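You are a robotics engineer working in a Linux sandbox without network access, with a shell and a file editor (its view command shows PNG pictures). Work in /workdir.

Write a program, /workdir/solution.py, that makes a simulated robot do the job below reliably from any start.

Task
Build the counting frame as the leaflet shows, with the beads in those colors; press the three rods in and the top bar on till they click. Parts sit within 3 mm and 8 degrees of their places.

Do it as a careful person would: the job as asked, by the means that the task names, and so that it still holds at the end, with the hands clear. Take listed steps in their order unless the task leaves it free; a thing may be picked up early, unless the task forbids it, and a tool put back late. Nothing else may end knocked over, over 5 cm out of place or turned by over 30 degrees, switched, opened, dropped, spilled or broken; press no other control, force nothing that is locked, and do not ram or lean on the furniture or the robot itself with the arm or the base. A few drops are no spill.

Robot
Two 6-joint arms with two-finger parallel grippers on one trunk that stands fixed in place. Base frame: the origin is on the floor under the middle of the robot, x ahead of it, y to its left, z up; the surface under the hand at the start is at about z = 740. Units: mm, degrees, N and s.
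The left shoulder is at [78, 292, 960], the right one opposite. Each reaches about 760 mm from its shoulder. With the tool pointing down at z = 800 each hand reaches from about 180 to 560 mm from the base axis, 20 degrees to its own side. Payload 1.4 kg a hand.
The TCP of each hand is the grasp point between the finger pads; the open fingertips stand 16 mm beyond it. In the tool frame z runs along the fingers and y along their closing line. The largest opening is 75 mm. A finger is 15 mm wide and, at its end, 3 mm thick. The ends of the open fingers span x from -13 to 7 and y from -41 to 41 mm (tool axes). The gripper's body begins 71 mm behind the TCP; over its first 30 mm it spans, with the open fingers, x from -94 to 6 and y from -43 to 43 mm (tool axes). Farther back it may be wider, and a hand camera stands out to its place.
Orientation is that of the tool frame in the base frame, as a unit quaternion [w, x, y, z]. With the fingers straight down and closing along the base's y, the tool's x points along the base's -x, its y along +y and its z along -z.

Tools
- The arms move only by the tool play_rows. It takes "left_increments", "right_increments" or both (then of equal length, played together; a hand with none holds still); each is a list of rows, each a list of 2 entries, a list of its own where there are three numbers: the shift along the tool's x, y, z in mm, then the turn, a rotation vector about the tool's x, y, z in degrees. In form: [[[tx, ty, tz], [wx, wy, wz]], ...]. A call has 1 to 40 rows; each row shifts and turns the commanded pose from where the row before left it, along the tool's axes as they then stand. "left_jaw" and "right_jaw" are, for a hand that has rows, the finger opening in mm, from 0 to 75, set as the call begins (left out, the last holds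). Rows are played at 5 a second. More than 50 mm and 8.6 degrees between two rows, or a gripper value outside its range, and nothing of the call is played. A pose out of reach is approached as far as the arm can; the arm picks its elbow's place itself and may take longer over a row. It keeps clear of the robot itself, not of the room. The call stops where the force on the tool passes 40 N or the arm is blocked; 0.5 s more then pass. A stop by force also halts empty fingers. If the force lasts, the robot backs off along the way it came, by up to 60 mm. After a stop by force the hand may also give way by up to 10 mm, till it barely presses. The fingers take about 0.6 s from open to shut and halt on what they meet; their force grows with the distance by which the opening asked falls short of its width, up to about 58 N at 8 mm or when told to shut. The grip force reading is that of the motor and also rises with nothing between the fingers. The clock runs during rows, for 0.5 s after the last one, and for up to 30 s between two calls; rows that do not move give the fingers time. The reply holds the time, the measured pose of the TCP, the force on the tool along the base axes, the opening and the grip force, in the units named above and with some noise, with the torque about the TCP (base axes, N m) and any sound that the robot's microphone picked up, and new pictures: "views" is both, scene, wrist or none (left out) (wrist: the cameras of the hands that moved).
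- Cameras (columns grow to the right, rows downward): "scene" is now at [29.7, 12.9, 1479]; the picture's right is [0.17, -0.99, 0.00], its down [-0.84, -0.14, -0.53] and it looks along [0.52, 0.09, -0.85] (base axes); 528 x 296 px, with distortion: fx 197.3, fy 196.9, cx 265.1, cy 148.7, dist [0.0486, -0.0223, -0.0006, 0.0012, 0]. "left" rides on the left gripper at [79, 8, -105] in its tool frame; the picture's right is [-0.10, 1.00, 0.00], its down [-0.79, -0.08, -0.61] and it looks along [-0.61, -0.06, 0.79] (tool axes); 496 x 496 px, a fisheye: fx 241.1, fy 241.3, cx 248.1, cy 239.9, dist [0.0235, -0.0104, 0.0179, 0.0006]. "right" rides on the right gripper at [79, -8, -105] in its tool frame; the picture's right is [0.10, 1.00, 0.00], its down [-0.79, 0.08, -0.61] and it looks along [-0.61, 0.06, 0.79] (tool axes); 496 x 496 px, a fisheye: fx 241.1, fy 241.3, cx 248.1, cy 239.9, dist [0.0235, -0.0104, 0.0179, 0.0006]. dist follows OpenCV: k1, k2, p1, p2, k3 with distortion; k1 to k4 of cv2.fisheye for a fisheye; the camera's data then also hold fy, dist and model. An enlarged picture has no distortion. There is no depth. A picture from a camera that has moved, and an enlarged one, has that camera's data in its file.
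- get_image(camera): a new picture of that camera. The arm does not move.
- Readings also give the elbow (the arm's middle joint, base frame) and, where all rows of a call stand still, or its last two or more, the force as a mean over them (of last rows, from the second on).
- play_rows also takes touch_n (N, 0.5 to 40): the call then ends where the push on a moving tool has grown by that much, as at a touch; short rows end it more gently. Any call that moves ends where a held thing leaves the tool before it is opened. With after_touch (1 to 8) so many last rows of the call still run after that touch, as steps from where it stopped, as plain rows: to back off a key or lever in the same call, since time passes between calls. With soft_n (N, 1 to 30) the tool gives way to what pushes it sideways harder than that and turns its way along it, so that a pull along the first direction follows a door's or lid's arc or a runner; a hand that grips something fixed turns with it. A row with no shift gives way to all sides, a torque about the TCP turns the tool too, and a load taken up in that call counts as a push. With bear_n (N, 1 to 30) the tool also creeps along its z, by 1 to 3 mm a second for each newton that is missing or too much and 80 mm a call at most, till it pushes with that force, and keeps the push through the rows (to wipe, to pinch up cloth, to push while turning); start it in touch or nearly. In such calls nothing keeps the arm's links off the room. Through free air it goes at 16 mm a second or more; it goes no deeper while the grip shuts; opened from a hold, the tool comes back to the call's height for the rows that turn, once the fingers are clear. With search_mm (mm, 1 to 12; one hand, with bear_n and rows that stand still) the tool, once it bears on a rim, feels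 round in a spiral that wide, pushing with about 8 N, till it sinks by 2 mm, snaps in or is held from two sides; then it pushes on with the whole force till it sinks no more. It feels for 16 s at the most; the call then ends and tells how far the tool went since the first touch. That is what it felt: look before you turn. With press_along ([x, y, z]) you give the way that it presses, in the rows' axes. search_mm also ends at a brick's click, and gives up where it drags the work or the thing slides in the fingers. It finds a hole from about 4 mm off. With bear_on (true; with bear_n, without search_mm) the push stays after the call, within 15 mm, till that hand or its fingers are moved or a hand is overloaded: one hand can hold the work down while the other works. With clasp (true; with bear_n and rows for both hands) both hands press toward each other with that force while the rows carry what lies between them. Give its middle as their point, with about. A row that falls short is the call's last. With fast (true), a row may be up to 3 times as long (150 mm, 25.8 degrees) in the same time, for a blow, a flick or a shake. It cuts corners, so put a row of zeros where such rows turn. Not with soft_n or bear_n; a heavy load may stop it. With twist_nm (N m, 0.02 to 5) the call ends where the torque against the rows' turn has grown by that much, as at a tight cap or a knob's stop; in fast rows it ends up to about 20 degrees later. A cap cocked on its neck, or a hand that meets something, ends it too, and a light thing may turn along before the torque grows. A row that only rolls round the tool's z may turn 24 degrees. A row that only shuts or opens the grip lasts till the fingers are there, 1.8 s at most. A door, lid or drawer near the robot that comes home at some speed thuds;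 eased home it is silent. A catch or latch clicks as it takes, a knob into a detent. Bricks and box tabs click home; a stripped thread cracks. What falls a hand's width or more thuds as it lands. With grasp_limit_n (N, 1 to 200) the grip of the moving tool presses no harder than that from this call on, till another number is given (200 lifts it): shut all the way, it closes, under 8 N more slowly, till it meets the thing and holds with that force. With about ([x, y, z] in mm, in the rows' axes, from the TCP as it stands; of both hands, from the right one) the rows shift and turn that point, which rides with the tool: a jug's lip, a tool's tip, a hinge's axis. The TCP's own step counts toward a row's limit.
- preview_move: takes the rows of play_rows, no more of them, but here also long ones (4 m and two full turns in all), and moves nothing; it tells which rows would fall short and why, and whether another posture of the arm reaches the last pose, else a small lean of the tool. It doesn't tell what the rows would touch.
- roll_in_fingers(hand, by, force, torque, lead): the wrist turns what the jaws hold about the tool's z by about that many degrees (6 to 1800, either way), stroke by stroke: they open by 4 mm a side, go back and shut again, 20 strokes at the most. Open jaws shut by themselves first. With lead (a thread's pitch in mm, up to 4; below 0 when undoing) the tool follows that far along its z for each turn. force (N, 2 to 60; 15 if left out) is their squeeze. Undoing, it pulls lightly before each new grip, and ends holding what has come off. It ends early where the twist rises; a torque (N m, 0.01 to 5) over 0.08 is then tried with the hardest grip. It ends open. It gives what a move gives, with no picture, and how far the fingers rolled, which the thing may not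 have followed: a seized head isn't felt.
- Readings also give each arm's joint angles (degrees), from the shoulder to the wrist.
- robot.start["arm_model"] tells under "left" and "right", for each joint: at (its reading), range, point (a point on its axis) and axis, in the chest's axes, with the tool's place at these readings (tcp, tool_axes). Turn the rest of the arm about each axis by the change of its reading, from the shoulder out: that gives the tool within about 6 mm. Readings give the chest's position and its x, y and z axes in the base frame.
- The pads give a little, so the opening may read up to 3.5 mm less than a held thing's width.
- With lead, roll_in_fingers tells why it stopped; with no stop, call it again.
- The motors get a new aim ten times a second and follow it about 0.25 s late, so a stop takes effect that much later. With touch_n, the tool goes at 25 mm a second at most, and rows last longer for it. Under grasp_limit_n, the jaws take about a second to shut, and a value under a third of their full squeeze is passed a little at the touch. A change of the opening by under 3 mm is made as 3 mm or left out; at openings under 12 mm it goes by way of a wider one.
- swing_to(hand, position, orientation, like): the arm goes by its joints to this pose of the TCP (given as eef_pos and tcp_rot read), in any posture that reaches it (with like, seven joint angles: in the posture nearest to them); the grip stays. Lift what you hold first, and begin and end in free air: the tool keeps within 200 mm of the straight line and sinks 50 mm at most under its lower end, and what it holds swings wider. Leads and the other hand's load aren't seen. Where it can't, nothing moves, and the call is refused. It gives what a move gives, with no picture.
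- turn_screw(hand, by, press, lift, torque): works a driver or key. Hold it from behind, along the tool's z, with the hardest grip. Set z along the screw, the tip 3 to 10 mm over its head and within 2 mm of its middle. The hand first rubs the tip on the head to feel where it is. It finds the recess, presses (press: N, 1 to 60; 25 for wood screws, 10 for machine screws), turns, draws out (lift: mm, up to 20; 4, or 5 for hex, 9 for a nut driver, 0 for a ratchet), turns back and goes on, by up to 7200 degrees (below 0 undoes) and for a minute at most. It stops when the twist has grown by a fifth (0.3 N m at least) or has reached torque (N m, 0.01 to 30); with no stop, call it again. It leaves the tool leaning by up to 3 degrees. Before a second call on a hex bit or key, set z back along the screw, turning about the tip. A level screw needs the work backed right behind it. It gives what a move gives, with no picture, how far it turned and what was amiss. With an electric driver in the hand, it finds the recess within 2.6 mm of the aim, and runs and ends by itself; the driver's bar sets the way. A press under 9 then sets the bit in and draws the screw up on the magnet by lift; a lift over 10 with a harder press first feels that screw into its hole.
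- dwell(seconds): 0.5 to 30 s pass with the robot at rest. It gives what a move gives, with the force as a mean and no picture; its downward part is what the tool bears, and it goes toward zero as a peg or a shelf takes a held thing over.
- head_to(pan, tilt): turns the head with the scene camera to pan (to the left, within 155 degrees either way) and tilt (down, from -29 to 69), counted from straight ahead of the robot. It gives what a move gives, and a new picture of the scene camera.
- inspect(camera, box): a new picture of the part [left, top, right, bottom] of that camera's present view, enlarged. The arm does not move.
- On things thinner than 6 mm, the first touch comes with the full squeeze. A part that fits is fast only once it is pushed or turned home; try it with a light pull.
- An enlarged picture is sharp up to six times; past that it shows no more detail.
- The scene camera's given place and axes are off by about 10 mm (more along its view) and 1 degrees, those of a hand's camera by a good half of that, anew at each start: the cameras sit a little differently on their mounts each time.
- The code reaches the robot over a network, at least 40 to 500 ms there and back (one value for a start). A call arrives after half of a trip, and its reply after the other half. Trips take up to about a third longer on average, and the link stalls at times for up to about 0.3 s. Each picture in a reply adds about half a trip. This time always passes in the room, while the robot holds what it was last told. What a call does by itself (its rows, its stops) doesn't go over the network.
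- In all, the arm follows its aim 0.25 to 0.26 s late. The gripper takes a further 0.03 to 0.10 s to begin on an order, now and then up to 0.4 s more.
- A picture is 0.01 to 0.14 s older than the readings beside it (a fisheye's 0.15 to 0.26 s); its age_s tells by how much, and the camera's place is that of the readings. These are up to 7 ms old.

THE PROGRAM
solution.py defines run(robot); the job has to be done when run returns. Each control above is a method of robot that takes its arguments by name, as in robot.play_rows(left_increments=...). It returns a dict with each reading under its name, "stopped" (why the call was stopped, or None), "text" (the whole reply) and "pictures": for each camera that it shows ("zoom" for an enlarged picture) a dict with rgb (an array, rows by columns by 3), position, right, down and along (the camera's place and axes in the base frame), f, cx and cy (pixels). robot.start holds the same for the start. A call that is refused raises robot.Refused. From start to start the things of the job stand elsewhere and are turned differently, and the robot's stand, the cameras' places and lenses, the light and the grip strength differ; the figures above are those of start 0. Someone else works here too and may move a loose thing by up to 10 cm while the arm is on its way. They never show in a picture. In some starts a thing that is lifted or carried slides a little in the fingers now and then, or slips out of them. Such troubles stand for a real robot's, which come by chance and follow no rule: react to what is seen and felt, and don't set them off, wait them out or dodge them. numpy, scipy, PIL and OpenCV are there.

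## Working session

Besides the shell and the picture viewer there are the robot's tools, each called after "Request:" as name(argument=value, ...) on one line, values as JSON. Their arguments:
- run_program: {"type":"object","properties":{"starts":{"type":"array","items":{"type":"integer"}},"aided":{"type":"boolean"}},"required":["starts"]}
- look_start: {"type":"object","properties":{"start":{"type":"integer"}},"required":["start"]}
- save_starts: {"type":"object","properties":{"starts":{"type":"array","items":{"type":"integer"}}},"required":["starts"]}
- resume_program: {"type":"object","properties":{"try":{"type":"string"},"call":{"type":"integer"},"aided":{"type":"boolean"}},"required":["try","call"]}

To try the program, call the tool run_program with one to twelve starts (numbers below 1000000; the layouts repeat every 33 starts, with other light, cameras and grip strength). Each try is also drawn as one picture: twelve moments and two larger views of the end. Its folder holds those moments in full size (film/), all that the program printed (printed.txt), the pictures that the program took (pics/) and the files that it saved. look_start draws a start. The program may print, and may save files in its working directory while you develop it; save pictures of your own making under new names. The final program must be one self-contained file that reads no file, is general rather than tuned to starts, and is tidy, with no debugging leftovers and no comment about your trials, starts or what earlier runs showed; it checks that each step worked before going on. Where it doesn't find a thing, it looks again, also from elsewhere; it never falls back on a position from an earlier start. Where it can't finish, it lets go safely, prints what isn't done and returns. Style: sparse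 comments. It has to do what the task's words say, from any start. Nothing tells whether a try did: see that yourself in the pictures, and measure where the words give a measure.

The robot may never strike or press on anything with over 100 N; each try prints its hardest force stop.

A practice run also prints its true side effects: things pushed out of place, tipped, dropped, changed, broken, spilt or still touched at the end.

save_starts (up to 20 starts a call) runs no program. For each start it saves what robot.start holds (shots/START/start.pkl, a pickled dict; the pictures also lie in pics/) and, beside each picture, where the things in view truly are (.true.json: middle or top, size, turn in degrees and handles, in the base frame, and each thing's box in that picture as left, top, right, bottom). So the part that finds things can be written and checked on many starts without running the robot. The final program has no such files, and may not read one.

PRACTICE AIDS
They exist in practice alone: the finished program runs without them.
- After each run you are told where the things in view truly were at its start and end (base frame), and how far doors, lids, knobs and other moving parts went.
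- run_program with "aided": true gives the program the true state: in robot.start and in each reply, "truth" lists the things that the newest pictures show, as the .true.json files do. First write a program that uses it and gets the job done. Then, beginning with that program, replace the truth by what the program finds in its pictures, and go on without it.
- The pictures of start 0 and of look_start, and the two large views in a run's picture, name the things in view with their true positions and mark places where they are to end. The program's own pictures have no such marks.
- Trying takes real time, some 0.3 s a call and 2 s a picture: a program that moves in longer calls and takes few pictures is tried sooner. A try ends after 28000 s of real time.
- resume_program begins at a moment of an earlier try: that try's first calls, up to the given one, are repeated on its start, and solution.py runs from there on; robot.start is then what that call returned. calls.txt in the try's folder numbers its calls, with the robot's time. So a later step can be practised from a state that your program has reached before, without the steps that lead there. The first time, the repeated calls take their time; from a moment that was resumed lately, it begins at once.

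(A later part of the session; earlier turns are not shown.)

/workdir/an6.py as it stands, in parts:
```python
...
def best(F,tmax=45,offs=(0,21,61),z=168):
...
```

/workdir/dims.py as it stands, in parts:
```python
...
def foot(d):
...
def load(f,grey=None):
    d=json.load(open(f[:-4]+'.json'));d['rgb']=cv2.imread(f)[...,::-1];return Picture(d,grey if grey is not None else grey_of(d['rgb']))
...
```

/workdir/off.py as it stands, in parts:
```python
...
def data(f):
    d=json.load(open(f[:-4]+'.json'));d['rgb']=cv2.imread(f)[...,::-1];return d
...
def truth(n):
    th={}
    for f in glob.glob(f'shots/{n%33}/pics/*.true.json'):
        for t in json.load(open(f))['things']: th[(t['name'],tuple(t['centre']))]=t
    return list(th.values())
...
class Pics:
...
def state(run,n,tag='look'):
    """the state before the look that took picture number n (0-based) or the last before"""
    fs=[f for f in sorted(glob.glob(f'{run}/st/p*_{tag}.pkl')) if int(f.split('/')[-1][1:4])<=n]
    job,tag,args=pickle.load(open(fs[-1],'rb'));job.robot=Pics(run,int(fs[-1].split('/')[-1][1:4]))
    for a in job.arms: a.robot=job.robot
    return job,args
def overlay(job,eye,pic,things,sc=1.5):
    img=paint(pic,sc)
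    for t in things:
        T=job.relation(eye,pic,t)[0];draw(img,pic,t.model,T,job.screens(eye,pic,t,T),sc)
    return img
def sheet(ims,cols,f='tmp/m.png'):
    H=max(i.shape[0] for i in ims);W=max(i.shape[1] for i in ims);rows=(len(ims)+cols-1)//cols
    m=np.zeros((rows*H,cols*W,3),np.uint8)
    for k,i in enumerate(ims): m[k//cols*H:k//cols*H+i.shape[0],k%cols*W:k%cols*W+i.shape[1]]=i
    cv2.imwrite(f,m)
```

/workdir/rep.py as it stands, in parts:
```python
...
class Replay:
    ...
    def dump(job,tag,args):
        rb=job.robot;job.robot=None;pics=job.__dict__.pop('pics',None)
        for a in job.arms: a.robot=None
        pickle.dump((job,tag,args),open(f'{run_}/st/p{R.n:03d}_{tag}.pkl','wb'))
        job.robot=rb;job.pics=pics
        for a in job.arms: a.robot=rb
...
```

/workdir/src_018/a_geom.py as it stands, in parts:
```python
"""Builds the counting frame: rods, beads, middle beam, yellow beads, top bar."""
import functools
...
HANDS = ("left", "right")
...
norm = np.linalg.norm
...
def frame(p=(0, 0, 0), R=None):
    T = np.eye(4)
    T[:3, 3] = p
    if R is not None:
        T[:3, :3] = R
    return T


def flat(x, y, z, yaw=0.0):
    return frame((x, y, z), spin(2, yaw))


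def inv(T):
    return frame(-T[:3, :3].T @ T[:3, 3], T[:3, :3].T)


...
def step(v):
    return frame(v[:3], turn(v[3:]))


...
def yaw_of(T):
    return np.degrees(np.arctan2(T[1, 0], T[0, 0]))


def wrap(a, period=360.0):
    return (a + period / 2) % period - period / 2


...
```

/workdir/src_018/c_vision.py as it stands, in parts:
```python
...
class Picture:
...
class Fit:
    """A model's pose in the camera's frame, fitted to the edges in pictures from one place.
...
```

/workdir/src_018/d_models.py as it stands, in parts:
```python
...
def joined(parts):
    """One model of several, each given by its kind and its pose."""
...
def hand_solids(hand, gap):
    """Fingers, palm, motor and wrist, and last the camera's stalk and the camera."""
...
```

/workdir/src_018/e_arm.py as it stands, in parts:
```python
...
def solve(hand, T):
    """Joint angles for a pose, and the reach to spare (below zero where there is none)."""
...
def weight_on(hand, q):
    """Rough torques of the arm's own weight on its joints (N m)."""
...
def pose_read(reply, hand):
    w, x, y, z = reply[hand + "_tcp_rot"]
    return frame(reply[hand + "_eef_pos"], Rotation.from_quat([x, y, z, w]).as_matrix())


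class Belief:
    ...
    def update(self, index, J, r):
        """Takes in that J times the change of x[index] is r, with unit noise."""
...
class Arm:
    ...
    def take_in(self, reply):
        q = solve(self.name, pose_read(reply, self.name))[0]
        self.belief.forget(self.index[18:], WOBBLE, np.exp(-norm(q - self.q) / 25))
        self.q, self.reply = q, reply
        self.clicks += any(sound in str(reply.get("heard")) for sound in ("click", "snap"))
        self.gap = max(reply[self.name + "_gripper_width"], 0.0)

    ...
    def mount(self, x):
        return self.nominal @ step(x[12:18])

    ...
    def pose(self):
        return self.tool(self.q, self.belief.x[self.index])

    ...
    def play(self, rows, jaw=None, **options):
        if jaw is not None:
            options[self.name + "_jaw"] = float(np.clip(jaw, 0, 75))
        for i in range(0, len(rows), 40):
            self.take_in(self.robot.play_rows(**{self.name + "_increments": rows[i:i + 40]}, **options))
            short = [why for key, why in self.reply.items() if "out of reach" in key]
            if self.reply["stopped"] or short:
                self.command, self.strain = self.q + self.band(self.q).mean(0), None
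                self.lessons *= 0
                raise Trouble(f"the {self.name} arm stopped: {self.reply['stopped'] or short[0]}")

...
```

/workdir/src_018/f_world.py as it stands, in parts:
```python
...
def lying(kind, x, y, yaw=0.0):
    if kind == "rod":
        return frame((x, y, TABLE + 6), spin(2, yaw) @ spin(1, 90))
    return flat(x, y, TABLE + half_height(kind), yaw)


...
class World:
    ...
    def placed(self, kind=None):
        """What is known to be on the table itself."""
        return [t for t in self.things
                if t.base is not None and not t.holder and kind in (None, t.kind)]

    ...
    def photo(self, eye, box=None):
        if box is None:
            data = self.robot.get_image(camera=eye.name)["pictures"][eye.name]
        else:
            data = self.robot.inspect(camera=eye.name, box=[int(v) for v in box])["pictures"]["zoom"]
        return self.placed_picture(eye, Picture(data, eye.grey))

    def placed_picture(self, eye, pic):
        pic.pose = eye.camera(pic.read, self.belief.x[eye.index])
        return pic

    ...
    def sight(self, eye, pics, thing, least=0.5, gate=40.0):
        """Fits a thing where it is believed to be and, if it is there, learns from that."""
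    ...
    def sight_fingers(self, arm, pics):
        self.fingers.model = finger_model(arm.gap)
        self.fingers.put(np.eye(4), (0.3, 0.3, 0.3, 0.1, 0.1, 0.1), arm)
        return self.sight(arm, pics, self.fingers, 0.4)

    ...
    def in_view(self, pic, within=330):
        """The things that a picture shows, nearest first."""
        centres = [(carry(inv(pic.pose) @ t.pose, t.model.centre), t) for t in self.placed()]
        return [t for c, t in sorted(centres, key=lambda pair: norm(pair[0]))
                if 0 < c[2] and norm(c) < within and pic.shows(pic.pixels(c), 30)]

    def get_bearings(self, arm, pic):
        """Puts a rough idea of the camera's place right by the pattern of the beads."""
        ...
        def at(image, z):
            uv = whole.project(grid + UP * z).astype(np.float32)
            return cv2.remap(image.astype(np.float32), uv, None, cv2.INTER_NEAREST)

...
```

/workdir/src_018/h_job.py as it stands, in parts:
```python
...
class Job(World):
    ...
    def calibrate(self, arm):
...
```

View /workdir/tmp/m.png

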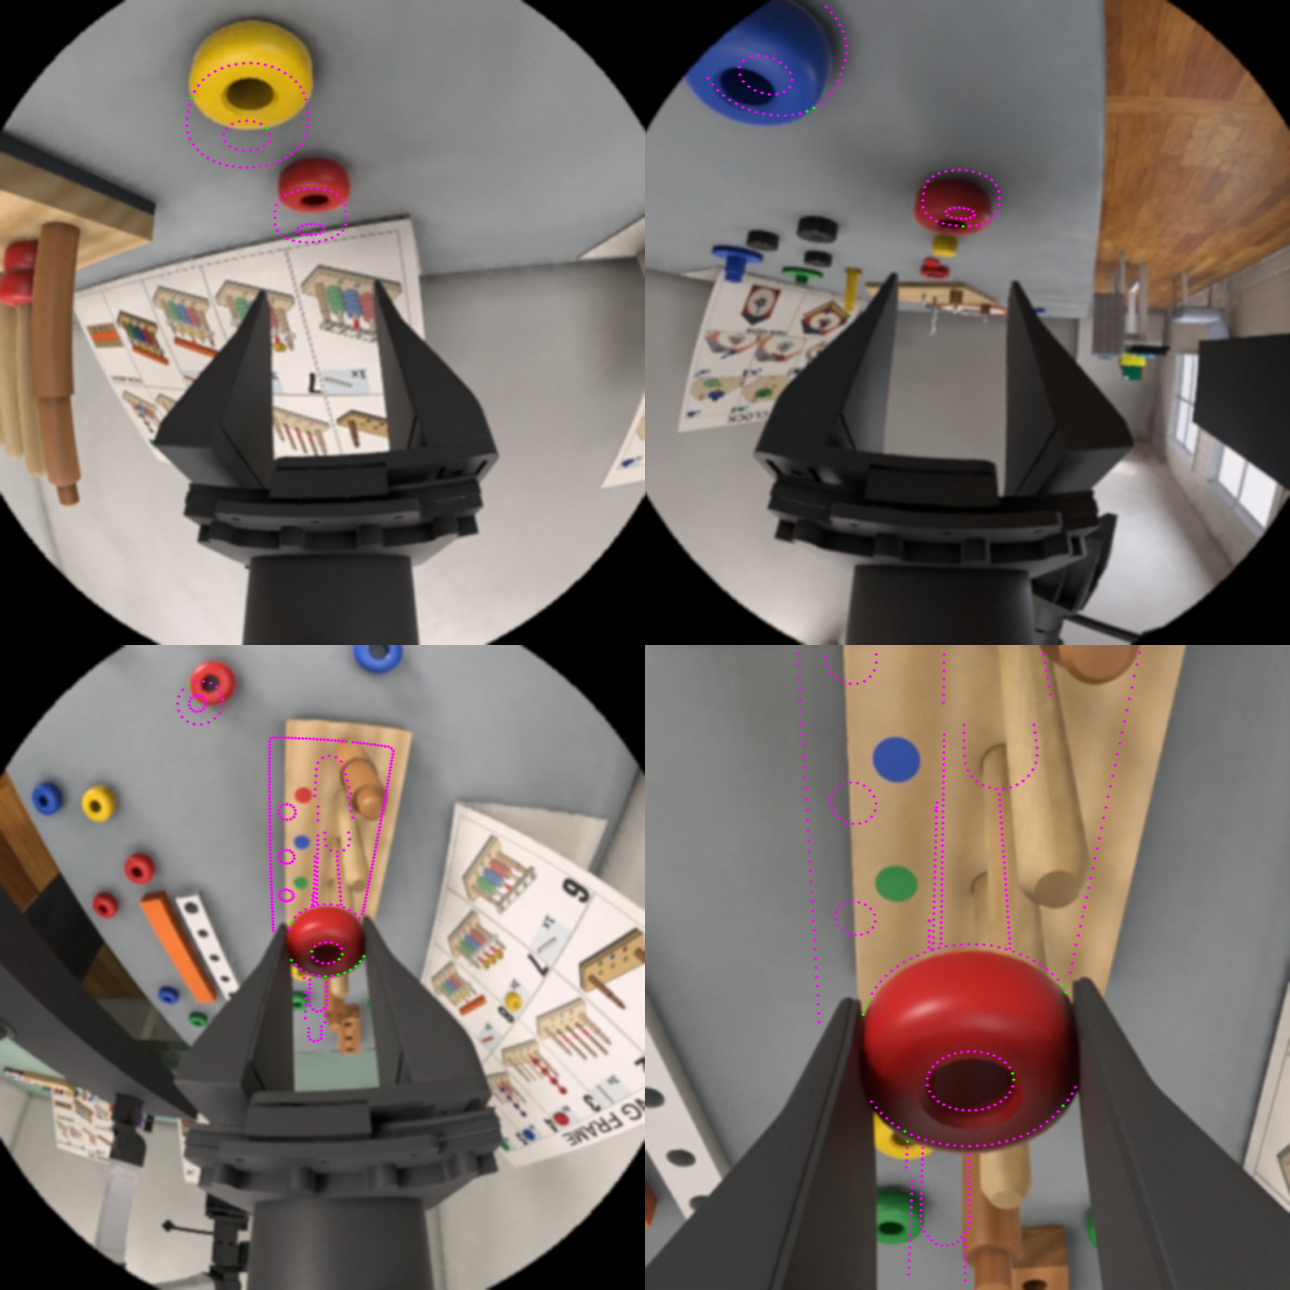

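```bash
cd /workdir && python rep.py runs/019_start5 > tmp/rep5.txt 2>&1; cat > cal.py <<'EOF'
exec(open('off.py').read())
run='runs/'+sys.argv[1];which=int(sys.argv[2])
f=sorted(glob.glob(run+'/st/*calibrate.pkl'))[which];n=int(f.split('/')[-1][1:4])
job,(args,kw)=state(run,n,'calibrate');arm=args[0]
log=pickle.load(open(run+'/log.pkl','rb'));shots=[r for k,a,r in log if k in('get_image','inspect')]
ims=[]
for i in range(4):
    arm.take_in(shots[job.robot.n]);pic=job.photo(arm)
    job.sight_fingers(arm,[pic])
    if i<2: print('bearings',job.get_bearings(arm,pic))
    things=job.in_view(job.placed_picture(arm,pic),360)[:9]
    ims.append(overlay(job,arm,pic,job.in_view(pic,500),1.2))
    seen=[job.sight(arm,[pic],t) for t in things]
    print([(t.kind,s and round(s.share,2)) for t,s in zip(things,seen)]);print(arm.q,job.belief.x[arm.index])
sheet(ims,2)
EOF
python cal.py 019_start3 0
```

```text
Traceback (most recent call last):
  File "/workdir/cal.py", line 8, in <module>
    arm.take_in(shots[job.robot.n]);pic=job.photo(arm)
    ~~~~~~~~~~~^^^^^^^^^^^^^^^^^^^^
  File "<string>", line 688, in take_in
  File "<string>", line 623, in pose_read
KeyError: 'left_tcp_rot'
```

View /workdir/tmp/m.png

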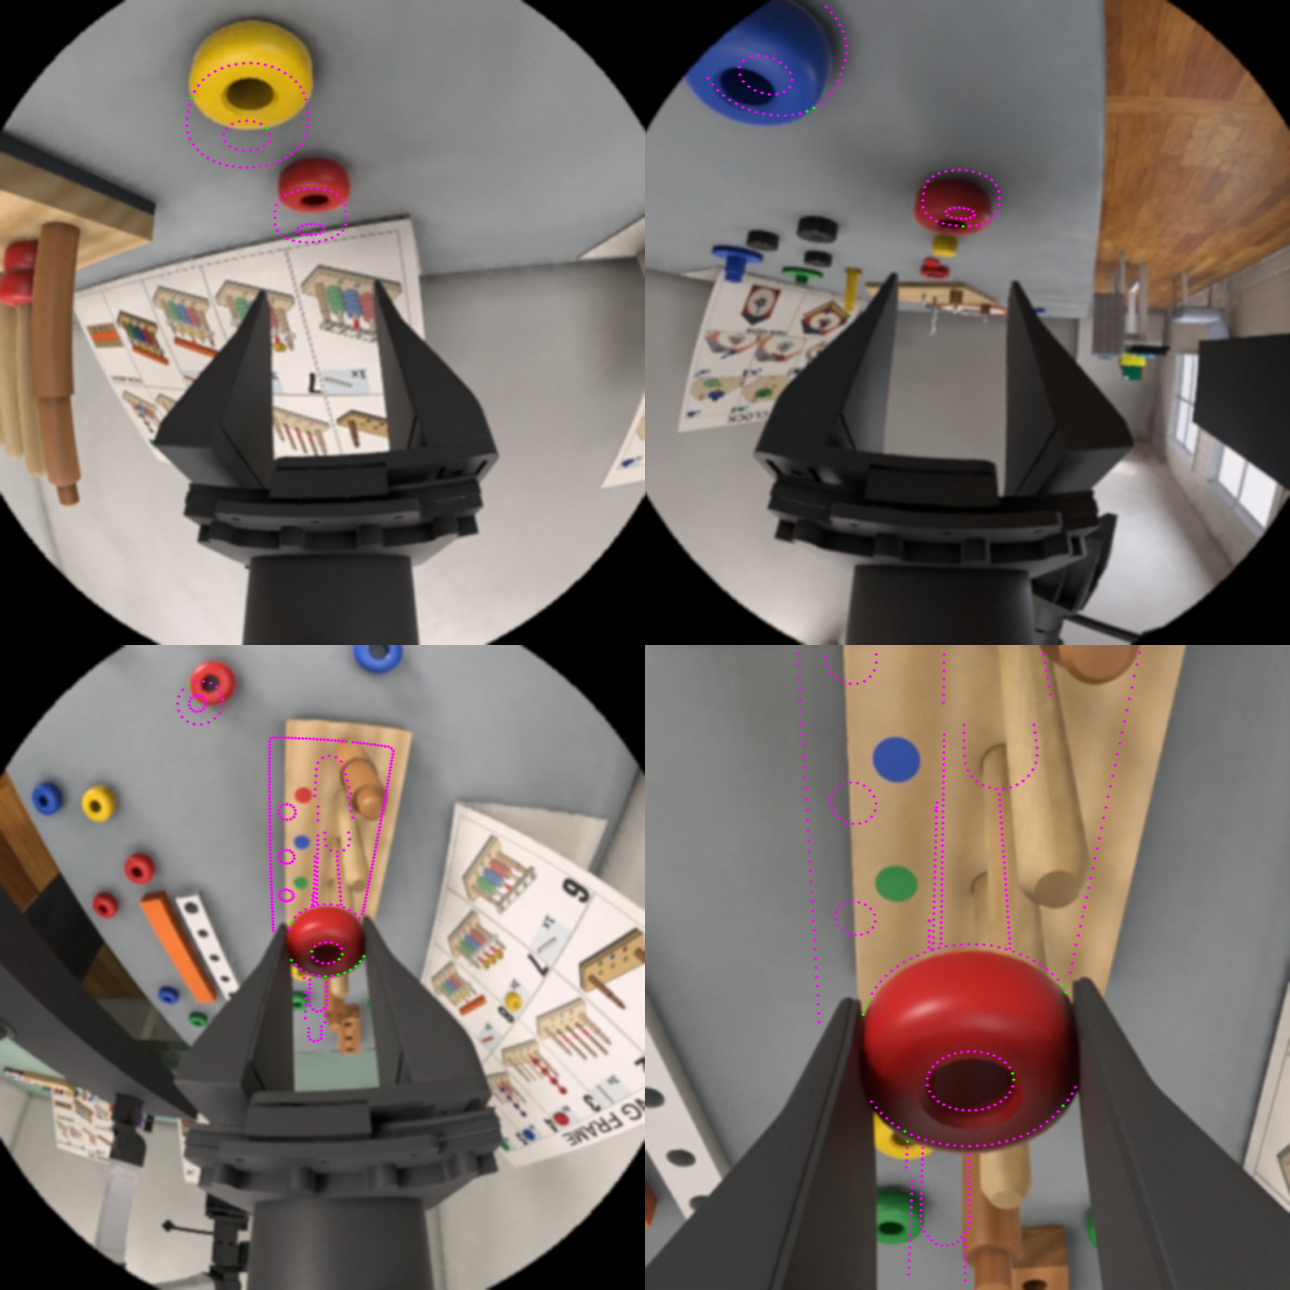

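```bash
cd /workdir && cat >> off.py <<'EOF'
def readings(run):
    """for each picture, the last readings of both arms"""
    out=[];last={}
    for k,a,r in pickle.load(open(run+'/log.pkl','rb')):
        if k in('get_image','inspect'): out.append(dict(last))
        else: last.update({k:v for k,v in r.items() if k!='heard'})
    return out
EOF
sed -i "s/^log=pickle.*/shots=readings(run)/" cal.py && python cal.py 019_start3 0
```

```text
bearings 10
[('blue', np.float64(1.0)), ('yellow', np.float64(0.93)), ('red', np.float64(1.0)), ('red', np.float64(1.0)), ('red', np.float64(1.0))]
[24.1 14.9 90.9 72.7 89.3  9.2] [-0.4  0.1 -0.7  3.8 -0.5  1.   0.   0.1  0.1  0.4  0.3  0.  -1.  -0.7  5.6  0.1  0.  -0.  -0.  -0.  -0.1 -0.   0.  -0. ]
bearings 7
[('foot', np.float64(0.96)), ('bar', np.float64(1.0)), ('beam', np.float64(1.0)), ('yellow', np.float64(0.86)), ('blue', np.float64(1.0)), ('green', np.float64(1.0))]
[ 43.3  26.2  79.4  56.3  83.7 -26.9] [-0.7 -0.3 -0.9  4.7 -0.8  0.9  0.   0.2  0.1  0.8  0.3  0.  -0.5 -0.8  5.6  0.1 -0.2 -0.   0.2  0.  -0.1  0.   0.1 -0. ]
[('blue', None), ('yellow', None), ('red', None), ('red', None), ('red', None), ('red', None), ('foot', np.float64(0.92))]
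[  4.2  21.6 103.8  59.7  90.3   2.2] [-0.6 -1.8  0.4  5.  -0.8  1.5  0.   0.1  0.3  0.8  0.3  0.  -0.7 -1.2  5.6 -0.  -0.1 -0.  -0.1 -0.8 -0.1  0.1 -0.   0.2]
[('red', np.float64(1.0)), ('red', np.float64(1.0)), ('foot', np.float64(0.97)), ('blue', np.float64(1.0))]
[  7.5   6.3 120.1  13.1  83.3 -12. ] [-0.7 -1.3 -0.8  5.6 -0.8  1.   0.   0.2  0.2  0.7  0.4  0.  -0.7 -1.2  5.7 -0.  -0.1 -0.  -0.2  0.4  0.  -0.1  0.   0. ]
```

View /workdir/tmp/m.png

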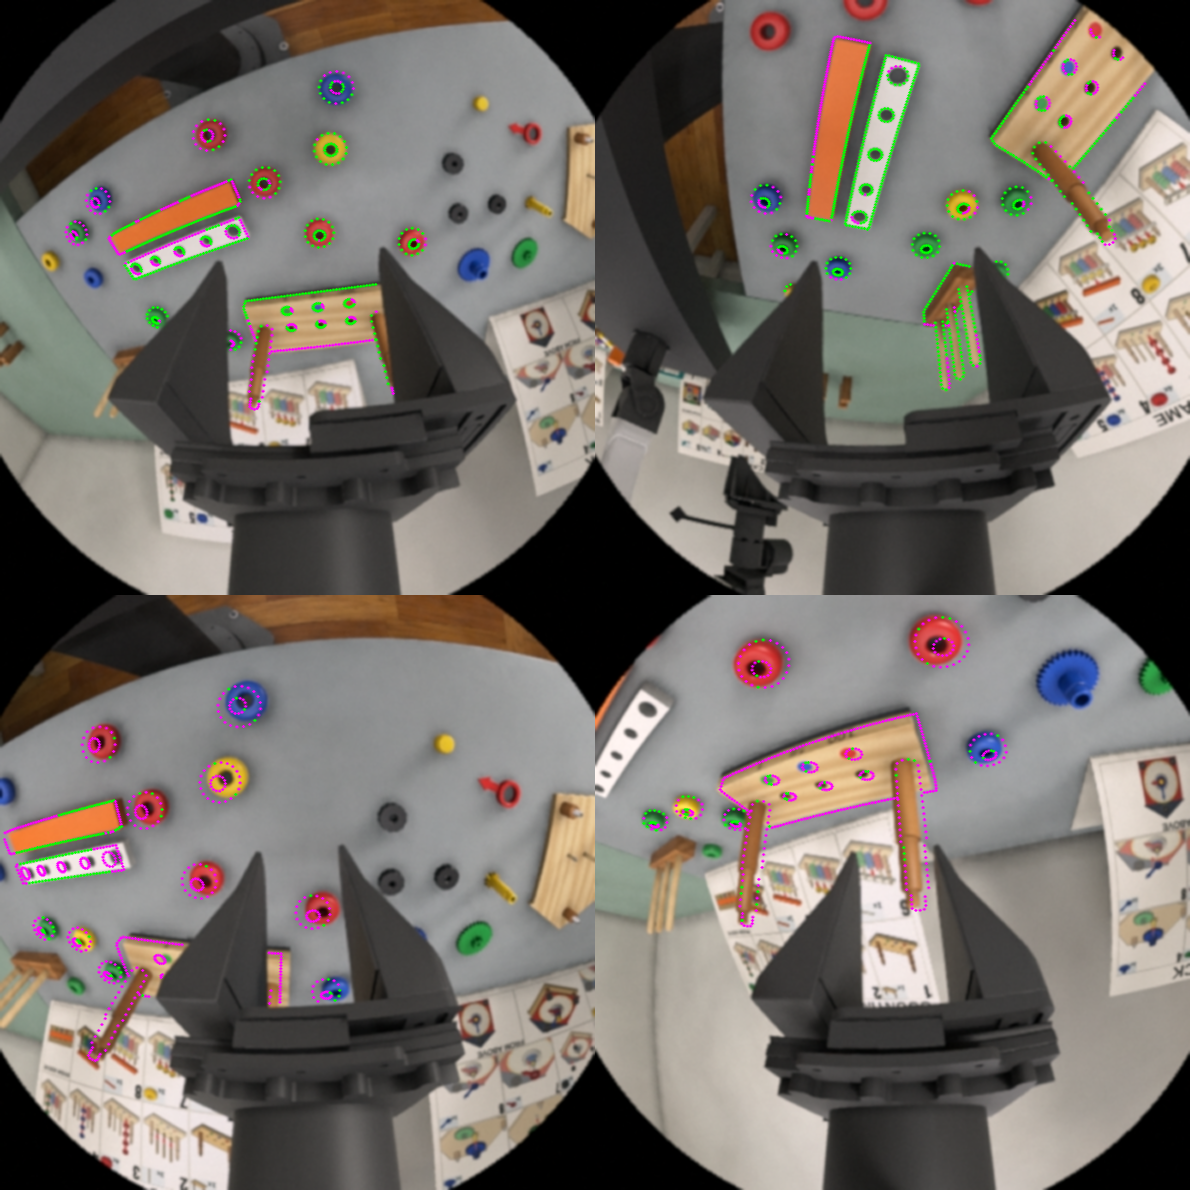

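```bash
cd /workdir && (python rep.py runs/019_start2 > tmp/rep2.txt 2>&1); cat > an20.py <<'EOF'
# true camera pose per wrist picture -> joint-space error
exec(open('off.py').read())
run='runs/'+sys.argv[1];n0=int(run.split('start')[1])
log=pickle.load(open(run+'/log.pkl','rb'))
tr=[t for t in truth(n0)]
print(tr[0])
EOF
python an20.py 019_start3; python - <<'EOF'
import pickle
log=pickle.load(open('/workdir/runs/019_start3/log.pkl','rb'))
print(log[20][0],log[20][2].keys());print(log[20][2]['text'])
EOF
```

```text
{'name': 'counting frame foot', 'centre': [527.0, 141.0, 816.0], 'size': [200.0, 90.0, 152.0], 'yaw': -99.0, 'tilt': 0, 'foot_top_z': [740.0, 892.0], 'box': [154, 235, 276, 335]}
play_rows dict_keys(['stopped', 'text', 't', 'left_eef_pos', 'left_tcp_rot', 'left_force', 'left_moment', 'left_gripper_width', 'left_gripper_force', 'left_joint angles', 'left_elbow', 'right_eef_pos', 'right_tcp_rot', 'right_force', 'right_moment', 'right_gripper_width', 'right_gripper_force', 'right_joint angles', 'right_elbow', "right joints allow a turn about the tool's z of", 'chest position', 'chest axes', 'head pan, tilt'])
t: 31.9
left_eef_pos: [228.2, 487.0, 997.5]
left_tcp_rot: [0.037, -0.158, 0.986, 0.031]
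left_force: [0.2, -0.2, -2.6]
left_moment: [0.0, -0.01, 0.03]
left_gripper_width: 36.1
left_gripper_force: 0.0
left_joint angles: [-43.3, -1.0, 0.0, 101.0, 74.4, 90.7, -25.1]
left_elbow: [71.1, 311.2, 1224.1]
right_eef_pos: [330.6, -167.5, 965.7]
right_tcp_rot: [0.007, -0.13, 0.992, 0.006]
right_force: [-2.2, -1.8, -0.7]
right_moment: [-0.02, 0.05, 0.02]
right_gripper_width: 75.0
right_gripper_force: 0.2
right_joint angles: [24.5, 15.0, 0.0, 90.7, 73.4, 89.6, 9.6]
right_elbow: [139.9, -263.0, 1215.1]
right joints allow a turn about the tool's z of: [110.0, -130.0]
chest position: [0.0, -0.1, 960.1]
chest axes: [[1.0, 0.0, 0.0], [0.0, 1.0, 0.0], [0.0, 0.0, 1.0]]
head pan, tilt: [-6.1, 60.1]
```

```bash
cd /workdir && cat > an20.py <<'EOF'
# true camera pose per wrist picture -> tmp/cam_RUN.pkl
exec(open('off.py').read())
import os
from scipy.optimize import least_squares
run='runs/'+sys.argv[1];n0=int(run.split('start')[1])
log=pickle.load(open(run+'/log.pkl','rb'));R=readings(run)
tr=truth(n0)
NAME={'foot':'counting frame foot','beam':'middle beam','bar':'top bar','rack':'rack'}
files=Pics(run,0).files
hist={h:[] for h in HANDS};at=[]
for k,a,r in log:
    if k in('get_image','inspect'): at.append({h:len(hist[h]) for h in HANDS})
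    for h in HANDS:
        if h+'_tcp_rot' in r: hist[h].append((solve(h,pose_read(r,h))[0],a.get(h+'_increments')))
sts=sorted(glob.glob(run+'/st/*.pkl'));out=[]
for n,f in enumerate(files):
    hand=f[:-4].split('_')[-1]
    if hand not in HANDS: continue
    st=[s for s in sts if int(s.split('/')[-1][1:4])<=n][-1]
    job=pickle.load(open(st,'rb'))[0];arm=job.arms[HANDS.index(hand)]
    if 'look' not in st or int(st.split('/')[-1][1:4])!=n:
        if 'calibrate' not in st: continue
        nxt=[s for s in sts if int(s.split('/')[-1][1:4])>n][0]
        job=pickle.load(open(nxt,'rb'))[0];arm=job.arms[HANDS.index(hand)];arm.take_in(R[n])
    pic=job.placed_picture(arm,Picture(data(f),arm.grey))
    parts=[]
    for t in job.in_view(pic,420):
        T=t.pose;c=[x for x in tr if NAME.get(t.kind,t.kind+' bead') in x['name'] and norm(np.array(x['centre'][:2])-T[:2,3])<20]
        if not c: continue
        yaw=c[0]['yaw'];
        if t.kind in('beam','bar','rack'): continue
        T=lying(t.kind,*c[0]['centre'][:2],yaw)
        if t.kind=='foot': parts+=[(p.kind,T@p.base) for p in t.parts if p.kind=='rod']
        parts.append((t.kind,T))
    if len(parts)<3: continue
    c0=np.mean([T[:3,3] for _,T in parts],0);O=frame(c0)
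    model=joined([(k,inv(O)@T) for k,T in parts])
    M=arm.mount(job.belief.x[arm.index])
    scr=[(s,M,.8) for s in hand_solids(hand,round(arm.gap))[:7]]
    if arm.held: scr+=[(s,inv(arm.held.own)@M,.8) for s in arm.held.model.solids]
    cov=np.diag(np.square([15,15,15,4,4,4]));best=None
    G=inv(pic.pose)@O
    for v in [np.zeros(6)]+[np.r_[0,0,0,a,b,0] for a in(-4,0,4) for b in (-4,0,4) if a or b]:
        fit=Fit([pic],model,step(v)@G,cov,scr,14)
        if best is None or fit.share>best.share: best=fit
        if best.share>.8: break
    if best.share<.62: print('x',end='');continue
    fit=Fit([pic],model,best.pose,cov,scr,3)
    cam=O@inv(fit.pose)
    out.append(dict(n=n,hand=hand,q=arm.q,cam=cam,O=O,pose=fit.pose,info=fit.info,count=fit.count,nominal=arm.nominal,mount=M,share=fit.share,held=bool(arm.held),
        hist=[q for q,_ in hist[hand][max(0,at[n][hand]-6):at[n][hand]]],cmd=arm.command,belief=pic.pose,x=job.belief.x[arm.index].copy()))
    print('.',end='',flush=True)
pickle.dump(out,open('tmp/cam_'+sys.argv[1]+'.pkl','wb'));print(len(out))
EOF
(python an20.py 019_start3; python an20.py 019_start2) > tmp/a.txt 2>&1 & (python an20.py 019_start1; python an20.py 019_start5) > tmp/b.txt 2>&1; wait; cat tmp/a.txt tmp/b.txt
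```

```text
...xx..5
...................................................................x..xxxxxxxxx.x70
..............................30
...............................31
```

```bash
cd /workdir && cat > an21.py <<'EOF'
exec(open('off.py').read())
for run in sys.argv[1:]:
  tr=truth(int(run.split('start')[1]))
  for n in (8,16,60):
    st=[s for s in sorted(glob.glob('runs/'+run+'/st/*.pkl')) if int(s.split('/')[-1][1:4])<=n][-1]
    job=pickle.load(open(st,'rb'))[0]
    print(st,end=' ')
    for t in job.placed():
        d=min((np.array(x['centre'][:2])-t.pose[:2,3] for x in tr),key=norm)
        print(t.kind[:2],(-d).round().astype(int),end=' ')
    print();print(job.belief.x[job.head.index],[job.belief.x[a.index][:12] for a in job.arms])
EOF
python an21.py 019_start3 019_start1 | sed 's/  */ /g'
```

```text
runs/019_start3/st/p007_calibrate.pkl fo [ -8 -11] ra [-57 -81] be [-116 25] ba [57 76] re [-7 -8] re [-7 -9] re [ -5 -10] re [-8 -8] bl [-11 -10] bl [-7 -8] bl [ -6 -11] bl [-10 -9] gr [-11 -9] gr [ -9 -11] gr [ -8 -11] gr [-10 -12] ye [-11 -10] ye [-7 -8] ye [ -9 -10] 
[ 0.6 1.2 5.1 0. -0.4 0.3] [array([0. , 0. , 0. , 0. , 0. , 0. , 0. , 0.1, 0.1, 0.4, 0.3, 0. ]), array([0. , 0. , 0. , 0. , 0. , 0. , 0. , 0.1, 0.1, 0.4, 0.3, 0. ])]
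runs/019_start3/st/p016_look.pkl fo [-16 23] ra [-46 -48] be [-116 49] ba [ 61 -82] re [-16 12] re [-18 16] re [-22 19] re [-15 9] bl [-1 13] bl [-21 9] bl [-23 24] bl [-6 8] gr [-3 9] gr [-4 17] gr [-8 22] gr [-3 23] ye [3 9] ye [-20 13] ye [-7 19] 
[-3.7 3.2 4.4 0.1 -2.1 -2.5] [array([-3.4, -0.2, -1.5, 5.5, -0.7, 1. , 0. , 0. , 0.3, 0.4, 0.4, 0. ]), array([ 2.6, -1.8, -0.7, -1.4, 0.8, 3. , 0. , 0.1, 0.1, 0.7, 0.3, 0. ])]
runs/019_start3/st/p060_look.pkl fo [-17 22] ra [-45 -48] be [-116 49] ba [ 61 -82] re [-16 12] re [-23 19] re [-15 9] bl [-1 13] bl [-21 9] bl [-24 24] bl [-6 8] gr [-2 9] gr [-4 17] gr [-8 22] gr [-3 24] ye [4 9] ye [-20 12] ye [-7 19] 
[-2.8 2.7 4.5 0.1 -2.1 -2.6] [array([-3.5, 0.4, -1.4, 5.9, -0.8, 1.1, 0. , 0. , 0.2, 0.5, 0.5, 0. ]), array([ 2.9, -1.7, -0.3, -1.6, 1.2, 3.2, 0. , 0.1, 0.1, 0.7, 0.5, 0. ])]
runs/019_start1/st/p007_calibrate.pkl fo [ -1 -10] ra [37 89] be [-2 -9] ba [59 -6] re [ 0 -7] re [ 1 -10] re [ 2 -6] re [ -2 -11] bl [ 0 -7] bl [ 0 -9] bl [ -4 -10] bl [-1 -7] gr [-4 -8] gr [ -4 -10] gr [-2 -7] gr [154 -11] ye [ 1 -10] ye [ 0 -9] ye [ 0 -11] 
[ 0.2 -0.6 -11. 0.1 0.4 -0.2] [array([0. , 0. , 0. , 0. , 0. , 0. , 0. , 0.1, 0.1, 0.4, 0.3, 0. ]), array([0. , 0. , 0. , 0. , 0. , 0. , 0. , 0.1, 0.1, 0.4, 0.3, 0. ])]
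runs/019_start1/st/p016_look.pkl fo [1 3] ra [ 42 101] be [0 2] ba [61 4] re [-1 2] re [1 4] re [-1 5] re [2 2] bl [-2 3] bl [0 3] bl [1 2] bl [-1 2] gr [0 1] gr [1 2] gr [-1 1] gr [160 3] ye [1 3] ye [0 2] ye [2 3] 
[ -4.2 -0.6 -12.2 0.2 -0.1 -0.9] [array([-0.6, -2.2, -2.2, 1.1, 0.7, 2.2, 0. , 0.3, 0.3, 1. , 0.3, 0. ]), array([-0.4, -1.7, -0.9, -0.8, -1.7, -0.4, 0. , 0.1, 0.2, 0.6, 0.3, 0. ])]
runs/019_start1/st/p060_look.pkl fo [1 4] ra [ 41 103] be [0 4] ba [61 6] re [2 5] bl [0 5] bl [0 4] bl [0 4] bl [-1 4] gr [-1 3] gr [0 3] gr [-1 3] gr [157 4] ye [1 4] ye [1 4] ye [ 1 -91] 
[ -4.8 -4.2 -12.2 -0.1 -0.1 -0.6] [array([-0.6, -2.3, -2.9, 1.5, 1. , 2. , 0. , 0.3, 0.3, 1.1, 0.2, 0. ]), array([-0.4, -1.5, 0.6, -1. , -2.1, -0.6, 0. , 0.1, -0. , 0.6, 0.5, 0. ])]
```

```bash
cd /workdir && python - <<'EOF'
s=open('an20.py').read()
s=s.replace("T[:2,3])<20]","T[:2,3])<36]").replace("    parts=[]\n","    parts=[];offs=[]\n")
s=s.replace("        T=lying(t.kind,*c[0]['centre'][:2],yaw)\n","        T=lying(t.kind,*c[0]['centre'][:2],yaw);offs.append((t.pose[:2,3],T[:2,3]))\n")
s=s.replace("    G=inv(pic.pose)@O\n","""    a,b=np.array(offs).transpose(1,0,2);ca,cb=a.mean(0),b.mean(0);H=(a-ca).T@(b-cb)
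    ang=np.degrees(np.arctan2(H[0,1]-H[1,0],H[0,0]+H[1,1])) if len(offs)>2 else wrap(tr[0]['yaw']-yaw_of(job.foot.pose))
    A=flat(*cb,0,ang)@flat(*-ca,0)
    G=inv(A@pic.pose)@O
""")
open('an20.py','w').write(s)
EOF
python an20.py 019_start3
cat > an22.py <<'EOF'
exec(open('off.py').read())
from scipy.optimize import least_squares
def load(run,hand): return [d for d in pickle.load(open(f'tmp/cam_{run}.pkl','rb')) if d['hand']==hand]
def dq(d,mount):
    T=d['cam']@inv(mount);return solve(d['hand'],T)[0]-d['q']
if __name__=='__main__':
  for run,hand in [a.split(':') for a in sys.argv[1:]]:
    D=load(run,hand);print(run,hand,len(D));M=D[-1]['mount']
    for d in D:
        h=np.array(d['hist']);mv=h[-1]-h[-2] if len(h)>1 else 0*h[-1]
        print(f"{d['n']:3d} {d['count']:4d}",' '.join(f'{v:4.0f}' for v in d['q']),'|',' '.join(f'{v:5.1f}' for v in dq(d,M)),'|',''.join('+' if v>.3 else '-' if v<-.3 else '0' for v in mv),'|',' '.join(f'{v:5.1f}' for v in weight_on(hand,d['q'])[1:5]))
EOF
python an22.py 019_start3:left 019_start1:left
```

```text
.............................x...........................x56
019_start3 left 49
  7  370   24   15   91   73   89    9 |  -2.6   6.1  -7.5   8.0  -0.8  -0.5 | ++---+ |   7.8   5.6   0.0   0.0
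  8  367   43   26   79   56   84  -27 |  -2.8   5.2  -6.8   8.8  -0.8  -0.8 | ++---- |   9.8   6.0   0.4   0.0
  9  324    4   22  104   60   90    2 |  -0.4   5.9  -7.9   8.0  -0.9   0.8 | --++++ |   8.3   5.1  -0.1  -0.0
 10  457    7    6  120   13   83  -12 |  -1.0   5.3  -6.1   7.7  -0.7   0.9 | +-+--- |   6.9   6.0   0.8   0.0
 15  114   48   42   86   -0   94    2 |  -2.9   3.3  -4.6   7.6  -2.7  -0.7 | ++--++ |  11.9   6.1   1.0  -0.0
 16   84   47   47   79    2   94    2 |  -2.8   3.5  -5.9   9.2  -3.4  -0.9 | -+-+-0 |  12.5   6.1   1.0  -0.0
 17  432   25   24  118  -14  112   -1 |  -2.3   4.2  -6.3   8.7  -2.6  -0.0 | ++--+- |   8.9   5.3   1.0  -0.1
 19  435   25   25  117  -11  112   -0 |  -2.1   4.3  -6.2   8.3  -2.1  -0.2 | 0+-+++ |   8.9   5.3   0.9  -0.1
 21  475   18    3  125    1   97    5 |  -2.1   5.3  -5.3   6.6  -2.4  -0.1 | +--++0 |   6.5   6.1   1.0  -0.0
 23  466   28   24  127  -33  106   -8 |  -2.5   3.8  -5.7   8.4  -2.7  -0.1 | ++--+- |   8.4   4.9   1.1  -0.1
 25  520   25    4  122    2  102   10 |  -2.5   5.0  -5.1   6.8  -2.7  -0.6 | +--+++ |   6.7   6.1   1.0  -0.1
 33  327   22   26  114   24   92    2 |  -2.3   4.8  -7.3   9.1  -1.1  -0.4 | +++-++ |   8.7   4.8   0.3  -0.0
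 34  380   17   47   50   74   81  -73 |   0.5   5.6  -9.4  10.0  -0.4   1.5 | -+-+-- |  12.1   5.7   0.2   0.0
 43  378   17   45   51   74   81  -74 |  -0.0   6.6 -11.3  11.3  -0.4   0.9 | ++---- |  11.9   5.7   0.2   0.1
 45  349   15   50   47   74   81  -75 |   0.8   6.3 -10.9  11.1  -0.5   1.1 | -+-+0- |  12.3   5.7   0.2   0.1
 47  117   15   51   46   75   81  -74 |   0.9   6.1 -10.7  10.9  -0.5   1.3 | -+-+0+ |  12.4   5.7   0.2   0.0
 49   97   16   20  134  -26   96    4 |  -1.4   3.7  -6.1   9.0  -1.4   0.6 | +-+-++ |   7.5   4.6   1.0  -0.0
 58  471   18   19  136  -27   97    5 |  -2.2   4.0  -6.1   8.4  -2.0  -0.1 | +++-++ |   7.3   4.5   1.0  -0.0
 60  393    3   30  108   26   93   13 |  -0.6   4.9  -7.7   9.1  -1.1   1.0 | -+-+-+ |   9.3   4.9   0.3  -0.0
 61  359   17   46   50   74   82  -73 |   0.1   6.4 -10.8  10.8  -0.4   1.0 | ++-+-- |  12.0   5.7   0.2   0.0
 63  332   15   50   46   75   81  -75 |   0.7   6.1 -10.7  11.0  -0.5   1.0 | -+-+-- |  12.4   5.7   0.2   0.1
 65   57   14   51   45   75   81  -74 |   0.1  12.7 -22.3  17.4  -1.6   0.4 | -+-+00 |  12.4   5.7   0.2   0.1
 76  480   18   15  135  -22   97    5 |  -2.3   4.4  -6.1   8.2  -2.4  -0.3 | +++-++ |   7.1   4.8   1.0  -0.0
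 78  409   33   10  138    9   80  -35 |  -3.1   4.9  -5.5   7.5  -0.9  -1.1 | +-++-- |   6.1   4.5   0.5   0.1
 79  414   33   13  138    7   79  -35 |  -3.0   4.4  -5.4   7.7  -0.8  -1.1 | 0+0--- |   6.2   4.3   0.5   0.1
 80  325   13   42   58   68   71  -77 |   0.4   5.8  -9.8  10.2  -0.2   1.2 | -+-+-- |  11.7   5.8   0.3   0.1
 82  324   12   45   56   69   71  -77 |   0.5   6.0 -10.2  10.5  -0.2   1.0 | -+-+-- |  11.9   5.8   0.2   0.1
 84  479   17   14  133  -19   97    4 |  -2.0   4.5  -6.3   8.4  -2.3  -0.2 | +-+-++ |   7.2   5.1   1.0  -0.0
 86  108   53   11  135   19   85  -36 |  -4.8   3.9  -4.4   7.6  -0.9  -2.9 | +-++-- |   6.1   4.4   0.3   0.0
 87  285   17   46   51   72   82  -64 |   0.5   6.0 -10.4  10.7  -0.4   1.0 | -+-+-- |  12.0   5.8   0.2   0.0
 96  277   17   45   52   71   82  -64 |   0.1   6.8 -11.9  11.6  -0.4   1.0 | ++---- |  11.9   5.8   0.3   0.0
 98  282   15   49   48   72   82  -64 |   0.7   6.3 -11.1  11.2  -0.5   1.0 | -+-+0- |  12.3   5.8   0.2   0.0
100   28   15   51   45   74   82  -64 |  -0.8  15.6 -30.8  22.3  -4.2  -2.7 | -+-+-0 |  12.5   5.7   0.2   0.0
111  477   18   10  132  -15   97    5 |  -2.3   4.8  -6.3   8.4  -2.3  -0.3 | +++-++ |   6.9   5.4   1.0  -0.0
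113  147   67   40   90   33   91   -3 |  -3.8   3.3  -4.5   8.8  -1.0  -1.8 | ++-+-- |  10.9   5.3   0.4  -0.0
114  288   22   49   46   75   81  -69 |   0.2   6.2 -10.5  10.8  -0.7   0.6 | -+-+-- |  12.2   5.7   0.2   0.0
123  284   22   49   46   75   82  -68 |  -0.1   6.1 -10.3  10.7  -0.7   0.7 | ++-+-- |  12.2   5.7   0.2   0.0
125  274   21   53   39   78   82  -69 |   1.0   6.8 -11.9  11.7  -0.7   0.9 | -+-+0- |  12.6   5.7   0.2   0.0
127   25   19   55   35   80   82  -69 |  -0.9  10.8 -21.4  17.8  -4.2  -2.2 | -+-+00 |  12.8   5.6   0.2   0.0
129   28   19   56   32   80   82  -70 |  -0.8   9.2 -17.9  16.1  -4.1  -1.6 | -+-++- |  12.8   5.6   0.3   0.0
131   26   19   55   36   78   82  -69 |  -1.1  11.5 -22.0  18.0  -4.5  -2.2 | +-+-0+ |  12.8   5.7   0.2   0.0
133   26   19   55   36   79   82  -69 |  -0.9  11.6 -22.5  18.2  -4.1  -2.1 | 0-++00 |  12.7   5.7   0.2   0.0
135   26   19   56   32   80   81  -70 |  -0.7   9.2 -17.8  16.0  -3.9  -1.7 | -+-++- |  12.8   5.6   0.3   0.0
137   27   19   55   36   78   82  -70 |  -0.8  11.3 -22.4  18.2  -4.0  -2.1 | +-+-+0 |  12.7   5.7   0.2   0.0
139   26   19   54   37   78   82  -69 |  -1.1  12.0 -23.7  18.9  -4.2  -2.3 | 0-+-0+ |  12.7   5.7   0.2   0.0
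141   27   19   55   35   80   81  -70 |  -1.0  10.9 -20.7  17.6  -4.2  -2.1 | -+-++- |  12.7   5.6   0.2   0.0
150  278   22   47   49   72   81  -68 |  -0.4   5.9  -9.9  10.4  -0.8   0.6 | ++---- |  12.1   5.8   0.3   0.0
152  283   20   49   46   73   81  -70 |   0.5   6.3 -10.8  11.0  -0.6   0.8 | -+-+-- |  12.3   5.8   0.2   0.1
154   27   19   51   43   75   81  -70 |  -1.7  14.3 -29.6  21.4  -3.0  -0.3 | -+-+00 |  12.4   5.7   0.2   0.1
019_start1 left 4
  7  195   24   15   91   73   89    9 |  -0.6  -0.4   0.1  -0.1   0.5   2.1 | ++---+ |   7.8   5.6   0.0   0.0
  8  350   43   27   80   60   83  -27 |  -0.1   0.6  -0.8   1.0   1.0   2.6 | ++---- |   9.8   5.8   0.3   0.0
  9  175    3   22  105   63   89    0 |  -0.2   0.3  -0.8  -0.1   0.1   2.0 | --++++ |   8.2   4.9  -0.2   0.0
 10  103    7    6  123   17   83  -13 |  -2.8   1.3  -3.1   3.6  -2.9  -0.5 | +-+--- |   6.6   5.8   0.7   0.0
```

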